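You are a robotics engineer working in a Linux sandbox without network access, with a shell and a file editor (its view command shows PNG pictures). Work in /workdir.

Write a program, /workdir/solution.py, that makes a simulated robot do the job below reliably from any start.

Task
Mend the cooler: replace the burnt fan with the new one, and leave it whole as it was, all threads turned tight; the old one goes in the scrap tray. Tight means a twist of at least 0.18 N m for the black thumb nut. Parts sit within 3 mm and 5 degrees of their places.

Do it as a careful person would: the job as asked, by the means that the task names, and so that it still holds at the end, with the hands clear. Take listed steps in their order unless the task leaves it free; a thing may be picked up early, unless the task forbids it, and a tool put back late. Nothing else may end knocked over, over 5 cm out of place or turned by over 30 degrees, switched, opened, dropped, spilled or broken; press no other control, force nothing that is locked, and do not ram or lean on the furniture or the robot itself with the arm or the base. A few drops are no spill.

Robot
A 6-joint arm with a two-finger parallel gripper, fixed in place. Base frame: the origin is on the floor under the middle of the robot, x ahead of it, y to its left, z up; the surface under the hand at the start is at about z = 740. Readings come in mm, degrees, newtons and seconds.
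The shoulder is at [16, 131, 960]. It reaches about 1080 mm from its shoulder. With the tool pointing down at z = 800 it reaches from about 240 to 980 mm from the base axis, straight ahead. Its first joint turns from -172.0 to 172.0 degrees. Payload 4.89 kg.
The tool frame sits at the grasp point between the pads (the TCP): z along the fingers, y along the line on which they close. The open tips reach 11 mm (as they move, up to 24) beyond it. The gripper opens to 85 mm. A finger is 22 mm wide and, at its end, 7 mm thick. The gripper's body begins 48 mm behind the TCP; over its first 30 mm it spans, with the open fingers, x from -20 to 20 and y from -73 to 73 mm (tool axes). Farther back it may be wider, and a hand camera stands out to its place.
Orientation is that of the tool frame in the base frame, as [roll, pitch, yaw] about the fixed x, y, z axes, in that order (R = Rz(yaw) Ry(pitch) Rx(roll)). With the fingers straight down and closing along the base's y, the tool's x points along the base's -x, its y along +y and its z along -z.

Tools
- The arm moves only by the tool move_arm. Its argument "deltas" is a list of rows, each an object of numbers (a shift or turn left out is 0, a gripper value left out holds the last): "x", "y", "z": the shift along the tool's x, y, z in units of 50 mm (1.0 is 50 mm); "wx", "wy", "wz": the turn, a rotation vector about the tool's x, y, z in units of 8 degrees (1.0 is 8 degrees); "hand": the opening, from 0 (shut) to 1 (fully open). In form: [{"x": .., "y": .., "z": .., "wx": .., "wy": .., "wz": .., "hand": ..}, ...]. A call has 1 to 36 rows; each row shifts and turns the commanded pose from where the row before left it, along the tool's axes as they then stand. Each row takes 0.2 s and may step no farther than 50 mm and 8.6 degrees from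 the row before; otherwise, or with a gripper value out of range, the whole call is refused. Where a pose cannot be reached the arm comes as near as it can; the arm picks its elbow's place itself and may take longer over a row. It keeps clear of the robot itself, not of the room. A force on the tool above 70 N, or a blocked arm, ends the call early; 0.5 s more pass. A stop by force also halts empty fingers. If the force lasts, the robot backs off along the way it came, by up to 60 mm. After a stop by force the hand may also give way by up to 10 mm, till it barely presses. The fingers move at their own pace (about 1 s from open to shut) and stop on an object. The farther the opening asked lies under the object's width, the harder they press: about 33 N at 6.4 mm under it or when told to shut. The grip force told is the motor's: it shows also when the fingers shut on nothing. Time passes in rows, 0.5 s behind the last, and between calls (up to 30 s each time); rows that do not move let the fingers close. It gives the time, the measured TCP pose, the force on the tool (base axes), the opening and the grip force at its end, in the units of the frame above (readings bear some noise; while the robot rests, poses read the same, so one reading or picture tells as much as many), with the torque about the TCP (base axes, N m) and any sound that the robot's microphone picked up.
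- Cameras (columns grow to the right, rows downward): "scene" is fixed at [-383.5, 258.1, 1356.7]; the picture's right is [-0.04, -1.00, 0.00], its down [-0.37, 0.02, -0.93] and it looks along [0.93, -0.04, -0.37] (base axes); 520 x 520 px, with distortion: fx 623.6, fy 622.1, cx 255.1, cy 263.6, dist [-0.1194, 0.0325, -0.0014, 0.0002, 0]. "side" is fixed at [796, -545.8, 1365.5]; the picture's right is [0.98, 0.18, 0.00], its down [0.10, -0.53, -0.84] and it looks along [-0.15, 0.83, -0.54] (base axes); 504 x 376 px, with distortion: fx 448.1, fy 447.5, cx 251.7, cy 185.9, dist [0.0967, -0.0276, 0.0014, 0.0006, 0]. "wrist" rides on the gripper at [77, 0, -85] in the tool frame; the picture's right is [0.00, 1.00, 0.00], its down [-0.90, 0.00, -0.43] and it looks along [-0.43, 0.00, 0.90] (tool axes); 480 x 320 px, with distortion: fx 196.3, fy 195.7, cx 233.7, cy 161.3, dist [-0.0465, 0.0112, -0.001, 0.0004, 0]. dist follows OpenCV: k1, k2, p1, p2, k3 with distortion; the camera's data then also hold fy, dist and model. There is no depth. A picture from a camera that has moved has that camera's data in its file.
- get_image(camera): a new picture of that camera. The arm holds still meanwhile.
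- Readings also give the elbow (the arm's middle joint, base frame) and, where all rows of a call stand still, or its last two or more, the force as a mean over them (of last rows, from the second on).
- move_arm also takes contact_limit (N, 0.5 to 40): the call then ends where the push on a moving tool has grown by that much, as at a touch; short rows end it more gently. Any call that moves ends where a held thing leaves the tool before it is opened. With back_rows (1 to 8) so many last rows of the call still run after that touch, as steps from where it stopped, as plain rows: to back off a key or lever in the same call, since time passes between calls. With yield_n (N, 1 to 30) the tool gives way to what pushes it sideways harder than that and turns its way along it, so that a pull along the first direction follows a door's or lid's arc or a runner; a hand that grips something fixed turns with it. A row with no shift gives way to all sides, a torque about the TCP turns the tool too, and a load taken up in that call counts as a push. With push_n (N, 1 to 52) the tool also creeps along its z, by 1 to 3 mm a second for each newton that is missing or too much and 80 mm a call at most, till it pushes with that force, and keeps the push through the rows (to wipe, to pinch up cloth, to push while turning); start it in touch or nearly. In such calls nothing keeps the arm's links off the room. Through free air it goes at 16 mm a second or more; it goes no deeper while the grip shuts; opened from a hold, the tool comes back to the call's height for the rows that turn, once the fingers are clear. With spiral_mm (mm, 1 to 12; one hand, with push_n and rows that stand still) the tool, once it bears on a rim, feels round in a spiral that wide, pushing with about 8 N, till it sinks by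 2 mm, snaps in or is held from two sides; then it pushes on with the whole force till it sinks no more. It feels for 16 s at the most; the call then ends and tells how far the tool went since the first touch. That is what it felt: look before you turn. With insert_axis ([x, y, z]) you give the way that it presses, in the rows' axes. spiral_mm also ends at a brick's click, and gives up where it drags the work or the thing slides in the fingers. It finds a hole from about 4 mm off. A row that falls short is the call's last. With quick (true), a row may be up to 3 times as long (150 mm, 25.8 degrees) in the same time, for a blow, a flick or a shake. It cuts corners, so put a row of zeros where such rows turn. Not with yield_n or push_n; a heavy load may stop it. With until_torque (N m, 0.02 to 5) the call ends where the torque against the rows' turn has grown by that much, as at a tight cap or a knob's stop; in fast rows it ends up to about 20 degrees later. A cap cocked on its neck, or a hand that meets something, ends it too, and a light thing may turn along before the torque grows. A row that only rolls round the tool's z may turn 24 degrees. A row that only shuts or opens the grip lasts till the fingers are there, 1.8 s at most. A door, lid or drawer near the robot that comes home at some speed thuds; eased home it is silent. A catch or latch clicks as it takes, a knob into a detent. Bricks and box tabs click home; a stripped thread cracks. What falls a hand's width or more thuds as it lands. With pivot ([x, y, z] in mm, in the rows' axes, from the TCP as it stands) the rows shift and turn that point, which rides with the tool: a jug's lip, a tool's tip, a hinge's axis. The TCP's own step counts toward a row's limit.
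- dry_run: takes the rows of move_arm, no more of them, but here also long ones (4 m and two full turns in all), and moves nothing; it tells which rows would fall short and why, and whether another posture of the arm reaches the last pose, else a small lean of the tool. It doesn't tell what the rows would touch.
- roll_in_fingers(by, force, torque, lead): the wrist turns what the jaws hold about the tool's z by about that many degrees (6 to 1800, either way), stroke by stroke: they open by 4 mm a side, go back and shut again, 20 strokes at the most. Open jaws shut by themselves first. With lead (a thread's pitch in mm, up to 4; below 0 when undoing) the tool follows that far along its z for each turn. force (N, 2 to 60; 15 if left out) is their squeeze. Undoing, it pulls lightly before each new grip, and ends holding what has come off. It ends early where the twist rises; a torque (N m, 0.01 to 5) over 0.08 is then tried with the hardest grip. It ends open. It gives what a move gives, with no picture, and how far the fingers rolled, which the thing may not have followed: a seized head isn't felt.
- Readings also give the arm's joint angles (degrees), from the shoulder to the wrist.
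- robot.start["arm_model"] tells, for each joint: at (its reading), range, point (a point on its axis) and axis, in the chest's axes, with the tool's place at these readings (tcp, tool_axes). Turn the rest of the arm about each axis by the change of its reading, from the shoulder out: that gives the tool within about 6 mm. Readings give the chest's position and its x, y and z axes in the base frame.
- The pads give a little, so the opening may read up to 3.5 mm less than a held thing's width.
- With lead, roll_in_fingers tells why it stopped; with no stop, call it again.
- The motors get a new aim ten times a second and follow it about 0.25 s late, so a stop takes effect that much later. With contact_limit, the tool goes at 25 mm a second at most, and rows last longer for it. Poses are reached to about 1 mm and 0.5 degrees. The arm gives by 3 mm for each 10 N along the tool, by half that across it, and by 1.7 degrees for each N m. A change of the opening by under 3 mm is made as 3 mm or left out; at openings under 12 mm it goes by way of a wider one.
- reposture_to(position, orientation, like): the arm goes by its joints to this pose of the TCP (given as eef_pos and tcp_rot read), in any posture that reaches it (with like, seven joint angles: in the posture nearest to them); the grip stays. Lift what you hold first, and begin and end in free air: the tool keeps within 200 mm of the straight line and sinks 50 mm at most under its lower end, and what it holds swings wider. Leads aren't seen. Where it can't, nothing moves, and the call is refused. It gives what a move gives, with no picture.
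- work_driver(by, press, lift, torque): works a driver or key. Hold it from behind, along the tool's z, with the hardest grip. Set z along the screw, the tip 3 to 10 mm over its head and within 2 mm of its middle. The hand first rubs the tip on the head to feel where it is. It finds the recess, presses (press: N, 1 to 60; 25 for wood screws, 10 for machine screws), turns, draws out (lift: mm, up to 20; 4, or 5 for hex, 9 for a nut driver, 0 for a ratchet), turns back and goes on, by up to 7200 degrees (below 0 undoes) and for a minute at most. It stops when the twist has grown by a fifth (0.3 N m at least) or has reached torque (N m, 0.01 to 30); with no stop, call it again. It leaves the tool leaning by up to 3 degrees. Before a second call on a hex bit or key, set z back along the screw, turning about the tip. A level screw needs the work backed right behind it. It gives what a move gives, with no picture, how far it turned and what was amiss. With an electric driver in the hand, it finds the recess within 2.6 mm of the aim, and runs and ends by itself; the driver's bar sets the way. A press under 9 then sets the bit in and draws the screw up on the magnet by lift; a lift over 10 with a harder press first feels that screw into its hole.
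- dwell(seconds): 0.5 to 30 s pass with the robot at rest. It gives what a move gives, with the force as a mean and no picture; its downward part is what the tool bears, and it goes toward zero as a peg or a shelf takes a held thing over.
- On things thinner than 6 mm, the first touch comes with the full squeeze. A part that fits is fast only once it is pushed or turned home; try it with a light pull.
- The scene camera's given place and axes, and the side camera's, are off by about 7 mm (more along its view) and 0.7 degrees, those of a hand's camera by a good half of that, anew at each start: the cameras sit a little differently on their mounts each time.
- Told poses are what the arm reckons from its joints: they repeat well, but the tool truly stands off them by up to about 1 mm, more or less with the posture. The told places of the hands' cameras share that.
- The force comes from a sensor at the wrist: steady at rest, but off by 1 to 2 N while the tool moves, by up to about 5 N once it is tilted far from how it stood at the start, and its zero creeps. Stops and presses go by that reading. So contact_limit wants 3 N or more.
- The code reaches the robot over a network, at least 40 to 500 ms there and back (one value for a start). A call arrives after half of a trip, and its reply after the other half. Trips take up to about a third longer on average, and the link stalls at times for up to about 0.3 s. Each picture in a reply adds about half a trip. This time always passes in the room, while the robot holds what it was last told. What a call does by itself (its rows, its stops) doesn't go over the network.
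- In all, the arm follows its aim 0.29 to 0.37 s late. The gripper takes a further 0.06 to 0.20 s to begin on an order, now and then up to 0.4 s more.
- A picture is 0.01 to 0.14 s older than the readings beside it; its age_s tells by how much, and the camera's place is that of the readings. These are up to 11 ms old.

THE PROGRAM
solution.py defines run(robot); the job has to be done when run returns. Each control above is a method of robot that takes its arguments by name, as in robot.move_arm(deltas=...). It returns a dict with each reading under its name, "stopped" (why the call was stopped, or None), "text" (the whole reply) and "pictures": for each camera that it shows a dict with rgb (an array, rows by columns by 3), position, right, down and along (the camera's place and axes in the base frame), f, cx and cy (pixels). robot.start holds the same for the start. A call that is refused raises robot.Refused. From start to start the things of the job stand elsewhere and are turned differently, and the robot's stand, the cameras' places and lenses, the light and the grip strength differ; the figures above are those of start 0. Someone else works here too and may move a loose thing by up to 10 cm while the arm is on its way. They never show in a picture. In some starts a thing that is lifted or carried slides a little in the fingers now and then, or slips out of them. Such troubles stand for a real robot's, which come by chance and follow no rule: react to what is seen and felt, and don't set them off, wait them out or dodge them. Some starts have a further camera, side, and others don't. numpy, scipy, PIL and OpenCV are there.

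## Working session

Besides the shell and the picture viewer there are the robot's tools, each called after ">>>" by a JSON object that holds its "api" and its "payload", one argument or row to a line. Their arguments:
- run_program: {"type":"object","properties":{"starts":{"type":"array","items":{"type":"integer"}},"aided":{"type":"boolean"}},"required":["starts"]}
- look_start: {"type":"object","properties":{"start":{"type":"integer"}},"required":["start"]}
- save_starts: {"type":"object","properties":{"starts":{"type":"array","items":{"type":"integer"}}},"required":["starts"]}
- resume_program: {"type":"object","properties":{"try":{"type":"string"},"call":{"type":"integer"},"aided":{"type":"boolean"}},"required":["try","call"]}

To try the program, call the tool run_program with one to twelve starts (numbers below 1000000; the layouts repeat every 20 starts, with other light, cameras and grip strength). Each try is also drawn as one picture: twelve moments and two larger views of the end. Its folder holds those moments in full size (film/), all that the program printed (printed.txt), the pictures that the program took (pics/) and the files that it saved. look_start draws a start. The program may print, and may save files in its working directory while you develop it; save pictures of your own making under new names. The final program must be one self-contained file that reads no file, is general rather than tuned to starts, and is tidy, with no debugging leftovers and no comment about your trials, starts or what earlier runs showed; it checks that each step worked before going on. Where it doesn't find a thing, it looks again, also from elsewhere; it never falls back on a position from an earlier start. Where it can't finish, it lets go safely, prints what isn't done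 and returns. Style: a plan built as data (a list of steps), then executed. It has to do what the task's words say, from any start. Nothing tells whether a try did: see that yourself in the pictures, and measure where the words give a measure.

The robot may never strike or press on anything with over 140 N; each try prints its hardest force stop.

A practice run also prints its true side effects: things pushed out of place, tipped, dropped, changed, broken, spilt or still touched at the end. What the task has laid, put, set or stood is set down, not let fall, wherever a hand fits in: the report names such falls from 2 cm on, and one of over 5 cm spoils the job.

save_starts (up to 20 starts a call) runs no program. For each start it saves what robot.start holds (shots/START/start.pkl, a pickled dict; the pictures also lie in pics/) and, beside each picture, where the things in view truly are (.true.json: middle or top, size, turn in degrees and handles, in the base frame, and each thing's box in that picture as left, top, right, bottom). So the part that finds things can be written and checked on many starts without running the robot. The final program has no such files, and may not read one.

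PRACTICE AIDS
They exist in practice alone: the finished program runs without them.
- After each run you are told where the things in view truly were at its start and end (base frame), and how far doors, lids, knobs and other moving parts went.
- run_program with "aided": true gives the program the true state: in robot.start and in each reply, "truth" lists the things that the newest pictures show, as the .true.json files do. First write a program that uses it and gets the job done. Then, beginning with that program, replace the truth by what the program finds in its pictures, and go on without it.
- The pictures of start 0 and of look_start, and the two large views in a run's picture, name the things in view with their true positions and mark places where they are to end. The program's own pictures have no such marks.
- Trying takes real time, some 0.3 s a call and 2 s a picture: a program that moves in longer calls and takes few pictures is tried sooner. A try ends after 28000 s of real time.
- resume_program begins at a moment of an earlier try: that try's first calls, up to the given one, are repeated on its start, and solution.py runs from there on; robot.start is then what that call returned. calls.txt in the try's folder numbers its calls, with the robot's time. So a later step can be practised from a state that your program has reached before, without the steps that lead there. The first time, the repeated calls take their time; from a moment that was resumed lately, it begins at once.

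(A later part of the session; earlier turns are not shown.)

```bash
                                              for pose in self.scene.free_spots(self.things["frame"]))), None)
        if spot is None:
            raise GiveUp("there is no free room on the bench")
        self.travel(shifted(spot, 30 * UP), 26)
        height = self.lower(spot, force=4, beyond=15)
        self.rise(20)
        if abs(height) > 12:
            raise Setback("the bench was not felt")
        self.scene.bench += height
        self.scene.put_cooler(self.scene.cooler.pose)

    def calibrate_camera(self):
        scene = self.scene
        centre = carry(scene.cooler.pose, STUD_TOP * UP)
        yaws = [heading(scene.cooler.pose) + turn for turn in (0, 90, 180, 270)]
        yaws.sort(key=lambda yaw: self.arm.roll(pointing_down(centre, yaw)))
        views = [view for view in (self.look_at(centre, 75, yaw) for yaw in yaws) if view]
        fit = calibrate(assembly(scene.mounted()), scene.cooler.pose, self.views[1:2] + views, scene.rng)
        if fit.support < 0.7:
            raise Setback("the pictures of the cooler don't agree")
        scene.put_cooler(fit.pose)
        self.views += views
        leaflet = self.things["leaflet"]
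        if leaflet.pose is not None:
            leaflet.pose = track(leaflet.shape, at_level(leaflet.pose, scene.bench), self.views,
                                 freedom((20, 5, 0), (0, 0, 1), leaflet.pose), scene.rng, scene.obstacles(leaflet)).pose

    def locate(self, name):
        """Finds a thing in the pictures taken so far, or else goes looking."""
        thing = self.things[name]
        fit = max((self.scene.search(thing, [view]) for view in self.views[:2]), key=merit)
        if convincing(fit) and fit.seen > 0.6:
            self.scene.note(thing, fit.pose)
        else:
            thing.hint = self.scene.cooler.pose[:3, 3]
            self.find(thing, tumbled=False)

    def lay_aside(self, name):
        thing, scene = self.things[name], self.scene
        if thing.pose is None and self.held is not thing:
            self.find(thing)
        if (self.held is thing or thing.mounted or scene.resting(thing, thing.pose) is None
                or scene.clearance(thing.shape.boxes, [thing.pose], [thing])[0] < 20):
            self.take(thing)
            self.park()

    def pick_out_burnt_fan(self):
        scene, burnt_shape = self.scene, fan_shape(True)
        view = self.look_at(carry(scene.cooler.pose, STUD_TOP * UP), 60)
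        fans = [thing for thing in scene.mounted() if thing.kind is FAN]
        scores = [colour_fill(burnt_shape, fan.pose, [view], scene.obstacles(fan))[0]
                  - colour_fill(fan.shape, fan.pose, [view], scene.obstacles(fan))[0] for fan in fans]
        if np.diff(sorted(scores))[-1] < 0.15:
            self.move(turned(self.arm.aim, 40 * np.sign(self.arm.roll(self.arm.aim)) * UP))
            raise Setback("no fan stands out as burnt")
        burnt = self.things.pop(fans[np.argmax(scores)].name)
        burnt.name, burnt.shape, burnt.aside = "burnt fan", burnt_shape, (170, -290)
        self.things[burnt.name] = burnt
        self.things["new fan"].home = burnt.home

    def scrap(self, name):
        thing, scene = self.things[name], self.scene
        if scene.tray.pose is None:
            self.find(scene.tray)
        if thing.pose is None and self.held is not thing:
            self.find(thing)
        if self.held is thing or not scene.in_tray(thing.pose):
            self.take(thing)
            for _ in range(2):
                option = self.choose_setting(scene.tray_spots(), leans=(0, 8, 16, 24))
                self.travel(shifted(self.setting(*option), HOVER * UP))
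                self.confirm(scene.tray)
            self.set_down(option)
        self.look_at(scene.tray.pose[:3, 3], 130)
        self.confirm(scene.tray)
        self.confirm(thing)
        if not scene.in_tray(thing.pose):
            raise Setback(f"the {name} is not in the tray")

    def offer(self, home, offset):
        """Holds the thing just over the mouth of its place, shifted by offset; gives the tool pose at the mouth."""
        thing, arm = self.held, self.arm
        mouth = at_level(home, self.scene.bench + thing.kind.entry + thing.shape.half()[2]) @ frame((*offset, 0))
        over = max(0, STUD_TOP - thing.kind.entry) + 18
        for stage in (over, 11):
            tool = shifted(mouth, stage * UP) @ inverse(self.in_hand)
            if distance(tool, arm.aim) > 60 or angle_between(tool, arm.aim) > 15:
                self.travel(tool)
            elif not self.move(tool, 5, contact_limit=6):
                raise Setback(f"the {thing.name} met something over its place")
            if stage == over and not (self.check_hold() and self.holds_squarely()):
                self.park()
                raise Setback(f"the {thing.name} has slid in the fingers")
        tool = mouth @ inverse(self.in_hand)
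        if self.move(shifted(tool, 2.5 * UP), 2.5, contact_limit=5):
            arm.settle(shifted(tool, 2.5 * UP))
        return tool

    def offsets(self):
        """Where to try a part: at its place, then all round it."""
        return [(0, 0)] + [radius * point for radius in (1.2, 2.4) for point in circle(1, sides=6)]

    def install(self, name):
        """Sets a plate over the studs, or a fan into its seat."""
        thing, scene, arm = self.things[name], self.scene, self.arm
        if thing.pose is None and self.held is not thing:
            self.find(thing)
        if self.held is thing or not scene.at_home(thing, thing.pose):
            self.take_squarely(thing)
            self.insert(self.choose_home())
            self.let_go()
        else:
            self.look_at(thing.pose[:3, 3], 90)
        fit = track(thing.shape, scene.home(thing), [self.look()], freedom((1, 1, 1), (1, 1, 1)), scene.rng,
                    scene.obstacles(thing))
        if not (convincing(fit) and scene.at_home(thing, fit.pose)):
            thing.hint, thing.pose = scene.home(thing)[:3, 3], None
            raise Setback(f"the {name} doesn't sit in its place")
        thing.pose, thing.mounted = scene.home(thing), True

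    def choose_home(self):
        """The way round that the held thing can go into its place with the least turn of the wrist."""
        arm, boxes, rated = self.arm, hand_boxes(self.held.width() + 14), []
        for home in self.held.variants(self.scene.home(self.held)):
            tool = home @ inverse(self.in_hand)
            if arm.reaches(tool) and self.scene.clearance(boxes, [shifted(tool, 4 * UP)])[0] > 1:
                rated.append((abs(arm.roll(tool) - arm.roll(arm.aim)), len(rated), home))
        if not rated:
            self.park()
            raise Setback("the part can't be put in as it is held")
        return min(rated)[-1]

    def insert(self, home):
        thing = self.held
        for offset in self.offsets():
            mouth = self.offer(home, offset)
            seated = at_level(mouth, (home @ inverse(self.in_hand))[2, 3])
            if thing.kind is PLATE:
                pitch = grip_pitch(self.in_hand)
                if self.lower(mouth, force=4, beyond=5) > -4 or not self.check_hold() or abs(grip_pitch(self.in_hand) - pitch) > 1.2:
                    self.rise(10)
                    continue
            if self.lower(seated, force=8, beyond=3) < 1.8:
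                return
            self.rise(8)
        self.park()
        raise Setback(f"the {thing.name} won't go into its place")

    def nut_grip(self, nut, rise, roll):
        """The tool pose on a nut that stands by rise above its seat."""
        height = rise - nut.shape.half()[2] + nut.kind.spare + tip_reach(nut.width())
        return self.arm.posed(carry(self.scene.home(nut), height * UP), -UP, roll)

    def regrip(self, nut, rise, roll):
        """Takes hold of a nut on its stud, with the wrist at that roll; gives the twist read before."""
        arm, grip = self.arm, self.nut_grip(nut, rise, roll)
        arm.set_opening(nut.width() + 12)
        if distance(arm.aim, grip) > 10:
            self.travel(shifted(self.nut_grip(nut, rise, arm.roll(arm.aim)), 40 * UP))
            arm.spin(roll - arm.roll(arm.aim))
            if self.lower(grip, force=6, beyond=0) > 2:
                raise Setback(f"the fingers met something on their way to the {nut.name}")
        else:
            arm.spin(roll - arm.roll(arm.aim))
        arm.settle(grip)
        idle_twist = arm.twist
        self.shut_on(nut)
        return idle_twist

    def thread_holds(self):
        """Pulls lightly on the gripped nut."""
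        arm, grip = self.arm, self.arm.aim
        arm.rest()
        before = arm.force[2]
        arm.follow([shifted(grip, up * UP) for up in (1.5, 3, 3, 3, 3)])
        holds = arm.force[2] - before < -2.5
        arm.follow([grip])
        return holds

    def in_nut_grip(self, nut):
        return inverse(self.nut_grip(nut, 0, 0)) @ at_level(self.nut_grip(nut, 0, 0) @ frame(turn=(180, 0, 0)),
                                                            self.scene.home(nut)[2, 3])

    def unscrew(self, name):
        nut = self.things[name]
        free_rise = THREAD_TOP - foot(nut.shape, nut.home)
        for stroke in range(14 if nut.mounted else 0):
            rise = min(stroke * STROKE / 360 * THREAD_PITCH, free_rise)
            self.regrip(nut, rise, Arm.ROLL_LIMIT)
            self.arm.spin(-STROKE, THREAD_PITCH)
            if rise > free_rise - 3 and not self.thread_holds():
                self.hold(nut, self.in_nut_grip(nut))
                break
        if nut.mounted:
            raise Setback(f"the {name} won't come off")
        self.lay_aside(name)

    def start_thread(self, nut):
        """Sets the nut on its stud and turns it till the thread has caught; gives its rise above the seat."""
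        arm, scene = self.arm, self.scene
        self.take_squarely(nut)
        grip = self.nut_grip(nut, 0, -Arm.ROLL_LIMIT + 2)
        home = at_level(grip @ frame(turn=(180, 0, 0)), scene.home(nut)[2, 3])
        for offset in self.offsets():
            mouth = self.offer(home, offset)
            if self.lower(mouth, force=4, beyond=6) < (THREAD_TOP - STUD_TOP) / 2:
                break
            self.rise(6)
        else:
            self.park()
            raise Setback(f"the {nut.name} won't go onto its stud")
        rise = THREAD_TOP - foot(nut.shape, nut.home)
        for stroke in range(3):
            if stroke:
                self.regrip(nut, rise, -Arm.ROLL_LIMIT)
            self.held, nut.pose, nut.mounted = None, scene.home(nut), True
            self.move(shifted(arm.aim, -1.2 * UP))
            arm.spin(Arm.ROLL_LIMIT - arm.roll(arm.aim), THREAD_PITCH)
            self.move(shifted(arm.aim, 1.0 * UP))
            if self.thread_holds():
                return rise - 0.5
        self.hold(nut, self.in_nut_grip(nut))
        self.park()
        raise Setback(f"the thread of the {nut.name} doesn't catch")

    def screw_on(self, name, slack):
        """Runs a nut down to the grille and takes it back by slack, so that the stack stays level."""
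        nut = self.things[name]
        rise = 0 if nut.mounted else self.start_thread(nut)
        for _ in range(12):
            self.regrip(nut, max(rise, 0), -Arm.ROLL_LIMIT)
            if not self.arm.spin(STROKE, THREAD_PITCH * (rise > 0.5), until_torque=0.15) and rise < 2.5:
                break
            rise -= (self.arm.roll(self.arm.aim) + Arm.ROLL_LIMIT) / 360 * THREAD_PITCH
        else:
            raise Setback(f"the {name} doesn't come down on the grille")
        if slack:
            self.regrip(nut, 0, max(self.arm.roll(self.arm.aim), slack - Arm.ROLL_LIMIT))
            self.arm.spin(-slack, THREAD_PITCH)
        self.leave_nut(nut)

    def leave_nut(self, nut):
        self.arm.set_opening(nut.width() + 12)
        self.rise(40)

    def tighten(self, name):
        """Turns a nut on, a little at a time, until it stands against the twist aimed at."""
        nut, arm = self.things[name], self.arm
        for _ in range(4):
            idle_twist = self.regrip(nut, 0, -Arm.ROLL_LIMIT)
            while arm.roll(arm.aim) < Arm.ROLL_LIMIT - 4:
                arm.follow([arm.aim @ frame(turn=4 * UP)] * 3)
                if arm.twist - idle_twist > TWIST_AIM:
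                    self.leave_nut(nut)
                    return
        raise Setback(f"the {name} doesn't get tight")

    def inspect(self):
        scene = self.scene
        view = self.look_at(carry(scene.cooler.pose, STUD_TOP * UP), 110, heading(scene.cooler.pose) - 90)
        if refine(assembly(scene.mounted()), scene.cooler.pose, [view], flat(1, 0.5)).support < 0.6:
            raise Setback("the cooler doesn't look as it did")

    def withdraw(self):
        self.arm.set_opening(max(self.arm.opening, 40))
        self.rise(100)

    def recover(self):
        """Gets the hand clear after a setback."""
        self.rise(40)

    def abandon(self):
        """Sets down what is held, and gets the hand clear."""
        for attempt in (self.park, self.set_down_here):
            if self.held:
                with contextlib.suppress(Setback, GiveUp):
                    attempt()
        self.withdraw()

    def set_down_here(self):
        self.lower(at_level(self.arm.aim, self.scene.bench))
        self.let_go()


# ---------------------------------------------------------------------------- the plan

Step = namedtuple("Step", "words action arguments", defaults=((),))

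PLAN = [
    Step("find the cooler", Mender.find_cooler),
    Step("find the leaflet", Mender.find_leaflet),
    Step("feel for the bench", Mender.feel_bench),
    Step("calibrate the hand camera", Mender.calibrate_camera),
    Step("find the scrap tray", Mender.locate, ("tray",)),
    Step("find the new fan", Mender.locate, ("new fan",)),
    Step("take off the left nut", Mender.unscrew, ("left nut",)),
    Step("take off the right nut", Mender.unscrew, ("right nut",)),
    Step("lift off the grille", Mender.lay_aside, ("grille",)),
    Step("lift off the filter cassette", Mender.lay_aside, ("cassette",)),
    Step("lift off the fan frame", Mender.lay_aside, ("frame",)),
    Step("pick out the burnt fan", Mender.pick_out_burnt_fan),
    Step("put the burnt fan in the scrap tray", Mender.scrap, ("burnt fan",)),
    Step("seat the new fan", Mender.install, ("new fan",)),
    Step("put back the fan frame", Mender.install, ("frame",)),
    Step("put back the filter cassette", Mender.install, ("cassette",)),
    Step("put back the grille", Mender.install, ("grille",)),
    Step("screw on the left nut", Mender.screw_on, ("left nut", 100)),
    Step("screw on the right nut", Mender.screw_on, ("right nut", 0)),
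    Step("tighten the left nut", Mender.tighten, ("left nut",)),
    Step("tighten the right nut", Mender.tighten, ("right nut",)),
    Step("check that the left nut is still tight", Mender.tighten, ("left nut",)),
    Step("look the cooler over", Mender.inspect),
    Step("take the hand away", Mender.withdraw),
]
ATTEMPTS = 8


def carry_out(mender, step):
    for attempt in range(ATTEMPTS):
        try:
            if attempt:
                mender.recover()
            return step.action(mender, *step.arguments)
        except Setback as setback:
            print(f"{step.words}: {setback}")
    raise GiveUp(f"{ATTEMPTS} attempts failed")


def run(robot):
    mender = Mender(robot)
    for index, step in enumerate(PLAN):
        try:
            carry_out(mender, step)
        except (GiveUp, robot.Refused) as trouble:
            mender.abandon()
            print(f"Stopped: {trouble}. Not done: {'; '.join(rest.words for rest in PLAN[index:])}.")
            return
    print("The cooler is mended.")
E
python3 - <<'E'
s=open('/workdir/src/a_geo.py').read()
s=s.replace('import copy\n','import contextlib\nimport copy\n')
s=s.replace('''def angle_between''','''def rotation_onto(a, b):
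    """Rotation vector that takes direction a onto direction b."""
    return unit(np.cross(a, b)) * np.degrees(np.arccos(np.clip(a @ b, -1, 1)))


def angle_between''')
open('/workdir/src/a_geo.py','w').write(s)
s=open('/workdir/src/b_models.py').read()
s=s.replace('''46.0, 4.0
''','''46.0, 4.0
TRAY_FLOOR = 4.0
''')
open('/workdir/src/b_models.py','w').write(s)
s=open('/workdir/src/d_arm.py').read()
s=s.replace('''        self.twist = reply["wrist_torque"][2]
''','''        self.twist = reply["wrist_torque"][2]
        self.let_slip = "left the tool" in (reply["stopped"] or "")
''')
open('/workdir/src/d_arm.py','w').write(s)
E
grep -h -o "stopped[^|]*left[^|]*" /workdir/runs/010_*/printed.txt | head -3; python3 - <<'E'
import glob
print([l for l in open('/workdir/runs/010_start0/calls.txt')][:6])
E
```

```text
stopped in row 9: the held thing left the tool; the commanded pose is  
stopped in row 9: the held thing left the tool; the commanded pose is now the measured one ['heard: thud']
stopped in row 8: the held thing left the tool; the commanded pose is  
['1 0.9 s move_arm\n', '2 3.4 s move_arm\n', '3 3.6 s get_image\n', '4 6.1 s move_arm\n', '5 6.2 s get_image\n', '6 7.8 s move_arm\n']
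```

```bash
cd /workdir; wc -l src/*.py; cat src/a_geo.py src/b_models.py
```

```text
  155 src/a_geo.py
  246 src/b_models.py
  324 src/c_vision.py
  103 src/d_arm.py
  136 src/e_scene.py
  260 src/f_hand.py
  393 src/g_job.py
 1617 total
"""Mend the cooler: strip it, swap the burnt fan for the new one and build it up again.

Every thing is found by fitting its model to pictures of the hand camera, which is first
calibrated on the cooler itself. Lengths are in mm, angles in degrees, poses are 4x4 matrices.
"""
import contextlib
import copy
import itertools
from collections import namedtuple
from dataclasses import dataclass

import cv2
import numpy as np
from scipy.spatial.transform import Rotation

cv2.setNumThreads(1)

UP = np.array([0.0, 0.0, 1.0])
BENCH_Z = 740.0         # nominal height of the bench; the true one is felt for


class Setback(Exception):
    """A step went wrong in a way that another attempt may put right."""


class GiveUp(Exception):
    """The job can't be finished."""


# ---------------------------------------------------------------------------- geometry

def frame(position=(0, 0, 0), turn=(0, 0, 0)):
    """Pose from a position and a rotation vector; both may be stacked."""
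    position, turn = np.broadcast_arrays(np.asarray(position, float), np.asarray(turn, float))
    pose = np.zeros(position.shape[:-1] + (4, 4))
    pose[..., :3, :3] = Rotation.from_rotvec(turn.copy(), degrees=True).as_matrix()
    pose[..., :3, 3] = position
    pose[..., 3, 3] = 1
    return pose


def nudged(pose, steps):
    """The pose moved by six numbers in base axes: a shift, and a turn about its own origin."""
    steps = np.asarray(steps, float)
    result = frame(turn=steps.reshape(-1, 6)[:, 3:]).reshape(steps.shape[:-1] + (4, 4)) @ pose
    result[..., :3, 3] = pose[..., :3, 3] + steps[..., :3]
    return result


def freedom(shifts, turns, axes=np.eye(3)):
    """The steps, one to a row, by which a pose is uncertain along and about the given axes."""
    rows = np.diag(np.r_[shifts, turns]) @ np.kron(np.eye(2), axes[:3, :3].T)
    return rows[rows.any(1)]


def flat(shift, turn):
    """The freedom of a thing that lies on something level."""
    return freedom((shift, shift, 0), (0, 0, turn))


def inverse(pose):
    return np.linalg.inv(pose)


def carry(pose, points):
    return points @ pose[:3, :3].T + pose[:3, 3]


def shifted(pose, shift):
    return frame(shift) @ pose


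def at_level(pose, z):
    return shifted(pose, (z - pose[2, 3]) * UP)


def turned(pose, turn):
    return nudged(pose, np.r_[0, 0, 0, turn])


def turn_between(a, b):
    """Rotation vector, in base axes, that takes orientation a to orientation b."""
    return Rotation.from_matrix(b[:3, :3] @ a[:3, :3].T).as_rotvec(degrees=True)


def rotation_onto(a, b):
    """Rotation vector that takes direction a onto direction b."""
    return unit(np.cross(a, b)) * np.degrees(np.arccos(np.clip(a @ b, -1, 1)))


def angle_between(a, b):
    return float(np.linalg.norm(turn_between(a, b)))


def distance(a, b):
    return float(np.linalg.norm(a[:3, 3] - b[:3, 3]))


def heading(pose):
    return float(np.degrees(np.arctan2(pose[1, 0], pose[0, 0])))


def tilt(pose):
    return float(np.degrees(np.arccos(np.clip(pose[2, 2], -1, 1))))


def unit(vectors):
    return vectors / np.maximum(np.linalg.norm(vectors, axis=-1, keepdims=True), 1e-9)


def pointing_down(position, yaw):
    """Tool pose with the fingers straight down and the camera side toward yaw."""
    return frame(position, yaw * UP) @ frame(turn=(180, 0, 0))


def ramp(values, low, high):
    return np.clip((values - low) / (high - low), 0, 1)


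class Box(namedtuple("Box", "pose half")):
    @classmethod
    def between(cls, low, high):
        low, high = np.asarray(low, float), np.asarray(high, float)
        return cls(frame((low + high) / 2), np.abs(high - low) / 2)

    def at(self, pose):
        return Box(pose @ self.pose, self.half)

    def local(self, points):
        return (points - self.pose[:3, 3]) @ self.pose[:3, :3]

    def corners(self):
        return carry(self.pose, np.array(list(itertools.product((-1, 1), repeat=3))) * self.half)

    def skin(self, spacing):
        """Points all over the surface."""
        ticks = [np.linspace(-h, h, int(np.ceil(2 * h / spacing)) + 1) for h in self.half]
        grid = np.stack(np.meshgrid(*ticks), -1).reshape(-1, 3)
        return carry(self.pose, grid[(np.abs(grid) >= self.half - 1e-6).any(1)])

    def gap(self, points):
        """Signed distance of the points from the surface."""
        beyond = np.abs(self.local(points)) - self.half
        return np.linalg.norm(np.maximum(beyond, 0), axis=-1) + np.minimum(beyond.max(-1), 0)

    def hides(self, points, eye):
        start = self.local(points)
        ray = self.local(eye) - start
        ray[np.abs(ray) < 1e-9] = 1e-9
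        half = self.half - 0.3
        first, second = (-half - start) / ray, (half - start) / ray
        enter, leave = np.minimum(first, second).max(1), np.maximum(first, second).min(1)
        return (enter < leave) & (leave > 0) & (enter < 1)


# ---------------------------------------------------------------------------- models

COLOURS = ("mat", "dark", "metal", "grey", "white", "blue", "yellow", "red", "brown")
MAT = COLOURS.index("mat")

STUD_X, STUD_TOP = 82.0, 113.3      # cooler frame: x along it, z up from the bench
THREAD_TOP, THREAD_PITCH = 111.0, 1.0
SEAT_XS, SEAT_Z, SEAT_RIM = (-44.0, 0.0, 44.0), 46.0, 4.0
TRAY_FLOOR = 4.0


def rectangle(half_x, half_y, x=0.0, y=0.0):
    return np.array([(-1, -1), (1, -1), (1, 1), (-1, 1)]) * (half_x, half_y) + (x, y)


def circle(radius, x=0.0, y=0.0, sides=16):
    angles = np.arange(sides) * 2 * np.pi / sides
    return np.c_[np.cos(angles), np.sin(angles)] * radius / np.cos(np.pi / sides) + (x, y)


class Shape:
    """A rigid thing: boxes that it fills, and sampled edges and coloured patches that it shows.

    An edge row holds a point, its direction, the normals of its two faces, its length and
    whether it shows when both faces do. A patch row holds a point, its normal, area and colour.
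    """

    def __init__(self, spacing):
        self.spacing = spacing
        self.boxes, self.colours = [], []
        self.edges, self.patches = np.zeros((0, 14)), np.zeros((0, 8))

    def _ticks(self, length, coarse=1.0):
        count = max(1, int(round(length / (self.spacing * coarse))))
        return (np.arange(count) + 0.5) / count

    def _edge(self, a, b, normal, other, crease):
        length = np.linalg.norm(b - a)
        ticks = self._ticks(length)
        rows = [np.r_[a + t * (b - a), unit(b - a), normal, other, length / len(ticks), crease] for t in ticks]
        self.edges = np.vstack([self.edges, rows])

    def _face(self, corner, side, other, normal, colour, outline=None):
        ticks = list(itertools.product(self._ticks(np.linalg.norm(side), 1.5), self._ticks(np.linalg.norm(other), 1.5)))
        area = np.linalg.norm(np.cross(side, other)) / len(ticks)
        rows = np.array([np.r_[corner + s * side + t * other, normal, area, COLOURS.index(colour)] for s, t in ticks])
        self.patches = np.vstack([self.patches, rows if outline is None else rows[self._inside(rows, outline)]])

    @staticmethod
    def _inside(rows, outline):
        return np.array([cv2.pointPolygonTest(np.float32(outline), (x, y), False) >= 0 for x, y in rows[:, :2]], bool)

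    def prism(self, outline, bottom, top, colour, creases=False, edges=True, taper=1.0):
        low, high = np.r_[outline.min(0), bottom], np.r_[outline.max(0), top]
        self.boxes.append(Box.between(low, high))
        self.colours.append(colour)
        lower, upper = np.insert(taper * outline, 2, bottom, 1), np.insert(outline, 2, top, 1)
        normals = unit(np.cross(np.roll(lower, -1, 0) - lower, upper - lower))
        for i, normal in enumerate(normals):
            j = (i + 1) % len(outline)
            self._face(lower[i], lower[j] - lower[i], upper[i] - lower[i], normal, colour)
            if edges:
                self._edge(lower[i], lower[j], normal, -UP, creases)
                self._edge(upper[i], upper[j], normal, UP, creases)
                self._edge(lower[i], upper[i], normal, normals[i - 1], False)
        for corner, normal in ((low, -UP), (low + (top - bottom) * UP, UP)):
            self._face(corner, (high - low) * (1, 0, 0), (high - low) * (0, 1, 0), normal, colour, outline)
        return self

    def mark(self, outline, z, colour=None, facing=1, edges=True):
        """A print on the top or bottom face; without a colour it is a hole."""
        corners = np.c_[outline, np.full(len(outline), z)]
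        if edges:
            for a, b in zip(corners, np.roll(corners, -1, 0)):
                self._edge(a, b, facing * UP, facing * UP, True)
        covered = self._inside(self.patches, outline) & (np.abs(self.patches[:, 2] - z) < 0.01)
        if colour:
            self.patches[covered, 7] = COLOURS.index(colour)
        else:
            self.patches = self.patches[~covered]
        return self

    def add(self, other, pose):
        """Takes in another shape that stands at pose."""
        edges, patches = other.edges.copy(), other.patches.copy()
        for rows, vectors in ((edges, (3, 6, 9)), (patches, (3,))):
            rows[:, :3] = carry(pose, rows[:, :3])
            for i in vectors:
                rows[:, i:i + 3] = rows[:, i:i + 3] @ pose[:3, :3].T
        self.edges, self.patches = np.vstack([self.edges, edges]), np.vstack([self.patches, patches])
        self.boxes += [box.at(pose) for box in other.boxes]
        self.colours += other.colours
        return self

    def exposed(self, pose, view):
        """The shape less what it hides of itself in that view."""
        eye, part = carry(inverse(pose), view.camera()[:3, 3]), copy.copy(self)
        part.patches, part.edges = (rows[~np.any([box.hides(rows[:, :3], eye) for box in self.boxes], 0)]
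                                    for rows in (self.patches, self.edges))
        return part

    def half(self):
        return np.abs(np.vstack([box.corners() for box in self.boxes])).max(0)


def plate_shape(width, thickness, colour, windows, window_colour=None):
    shape = Shape(7).prism(rectangle(92, width / 2), -thickness / 2, thickness / 2, colour)
    for facing in (1, -1):
        for x in (-STUD_X, STUD_X):
            shape.mark(circle(4, x, sides=12), facing * thickness / 2, facing=facing)
        for window in windows:
            shape.mark(window, facing * thickness / 2, window_colour, facing)
    return shape


def fan_shape(burnt):
    shape = Shape(3.5).prism(rectangle(20, 20), -14, 14, "brown" if burnt else "dark")
    shape.mark(circle(18.5), 14, "dark", edges=False)
    shape.mark(circle(10.4, sides=24), 14, "brown" if burnt else "white")
    shape.mark(circle(7 if burnt else 4.4), 14, "dark" if burnt else "blue")
    return shape


def nut_shape():
    shape = Shape(3).prism(circle(12.8, sides=28), -8.5, 8.5, "dark", creases=True)
    for facing in (1, -1):
        shape.mark(circle(2.9, sides=8), facing * 8.5, "dark", facing)
    return shape


def base_shape():
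    """The fixed part of the cooler: base plate, heat sink, clamps and studs."""
    shape = Shape(9).prism(rectangle(125.5, 55.2), 0, 6, "dark")
    shape.prism(rectangle(94.7, 34), 6, SEAT_Z, "grey")
    for side in (-1, 1):
        shape.prism(rectangle(6, 31, side * 101), 6, 12, "metal", edges=False)
        shape.prism(rectangle(11, 15, side * 112), 6, 18, "metal", edges=False)
        shape.prism(rectangle(2.5, 2.5, side * STUD_X), SEAT_Z, STUD_TOP, "grey", edges=False)
    return shape


def tray_shape():
    rim = np.array([(-54, -60), (54, -60), (60, -54), (60, 54), (54, 60), (-54, 60), (-60, 54), (-60, -54)], float)
    shape = Shape(8).prism(rim, -15, 15, "red", taper=0.94)
    walls = [Box.between((-60, -60, -15), (60, 60, -11))]
    for quarter in range(4):
        walls.append(Box.between((57, -60, -15), (60, 60, 15)).at(frame(turn=90 * quarter * UP)))
    shape.boxes, shape.colours = walls, ["red"] * len(walls)
    return shape


def leaflet_shape():
    """The board leans back from its front edge, which runs along x through the origin."""
    board = Shape(14).prism(rectangle(210, 153, y=153), -2, 0, "white")
    return Shape(14).add(board, frame(turn=(60, 0, 0)))


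# yaws: turns about its z that leave a part as it was; rests: turns about its y on which it can lie;
# spare: how far the finger tips stay above its foot; entry: height of its foot where its place takes it in.
Kind = namedtuple("Kind", "yaws rests spare entry")
PLATE = Kind((0, 180), (0,), 1.8, STUD_TOP)
FAN = Kind((0, 90, 180, 270), (0, 90, 180), 7.0, SEAT_Z + SEAT_RIM)
NUT = Kind(tuple(range(0, 360, 15)), (0, 90), 2.8, STUD_TOP)
FIXTURE = Kind((0,), (0,), 0.0, 0.0)


@dataclass(eq=False)
class Thing:
    name: str
    shape: Shape
    kind: Kind
    home: np.ndarray = None     # its place in the cooler's frame
    aside: tuple = (0, -150)    # where it had best be laid, in the cooler's frame
    pose: np.ndarray = None     # where it lies, if that is known
    hint: np.ndarray = None     # where to begin looking for it
    mounted: bool = False

    def boxes(self):
        return [box.at(self.pose) for box in self.shape.boxes]

    def width(self):
        return 2 * self.shape.half()[1]

    def variants(self, pose):
        """The poses that can't be told from this one."""
        return [pose @ frame(turn=yaw * UP) for yaw in self.kind.yaws]


def make_things():
    """The cooler's parts from the bottom up, and what stands around it."""
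    fan, nut = fan_shape(False), nut_shape()
    parts = [Thing("cooler", base_shape(), FIXTURE, frame())]
    parts += [Thing(f"fan {i + 1}", fan, FAN, frame((x, 0, 60))) for i, x in enumerate(SEAT_XS)]
    parts += [
        Thing("frame", plate_shape(52, 10, "blue", [circle(17.4, x) for x in SEAT_XS]), PLATE,
              frame((0, 0, 79)), (0, -130)),
        Thing("cassette", plate_shape(48, 12, "yellow", [rectangle(67.4, 19.5)], "metal"), PLATE,
              frame((0, 0, 90)), (0, -220)),
        Thing("grille", plate_shape(52, 9, "grey", [rectangle(70, 23)]), PLATE, frame((0, 0, 100.5)), (0, -310)),
        Thing("left nut", nut, NUT, frame((-STUD_X, 0, 113.5)), (-170, -120)),
        Thing("right nut", nut, NUT, frame((STUD_X, 0, 113.5)), (170, -120))]
    for part in parts:
        part.mounted = True
    others = [Thing("new fan", fan, FAN, aside=(170, -210)),
              Thing("tray", tray_shape(), FIXTURE), Thing("leaflet", leaflet_shape(), FIXTURE)]
    return {thing.name: thing for thing in parts + others}


def assembly(things):
    """One shape of several things in their places, less what they cover of each other."""
    shape = Shape(9)
    for thing in things:
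        shape.add(thing.shape, thing.home)

    def open_to_view(points):
        return ~np.any([box.gap(points) < -0.01 for box in shape.boxes], 0)

    shape.patches = shape.patches[open_to_view(shape.patches[:, :3] + 5 * shape.patches[:, 3:6])
                                  & (shape.patches[:, 5] > -0.5)]
    shape.edges = shape.edges[open_to_view(shape.edges[:, :3] + shape.edges[:, 6:9] + shape.edges[:, 9:12])]
    return shape


def tip_reach(opening):
    """How far the finger tips reach beyond the TCP."""
    return float(np.interp(opening, (0, 26, 40, 52, 60, 85), (24, 23.8, 22.4, 20.5, 18.6, 10.8)))


def finger_boxes(opening):
    """Palm, pads and links, in the tool frame."""
    tip, pad = tip_reach(opening), opening / 2
    boxes = [Box.between((-20, -45, -80), (20, 45, -58))]
    for side in (-1, 1):
        boxes += [Box.between((-11, side * pad, tip - 38), (11, side * (pad + 7), tip)),
                  Box.between((-7, side * pad, tip - 38), (7, side * (pad + 13), tip - 11)),
                  Box.between((-19, side * min(pad, 0.45 * pad + 12), -75), (19, side * (pad + 16), tip - 42)),
                  Box.between((-14, side * (pad + 16), -80), (14, side * (52 + 0.5 * pad), tip - 50))]
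    return boxes


def hand_boxes(opening):
    """The fingers with the wrist and the camera behind them."""
    return finger_boxes(opening) + [Box.between((-42, -42, -290), (42, 42, -78)),
                                    Box.between((42, -20, -125), (100, 20, -72))]
```

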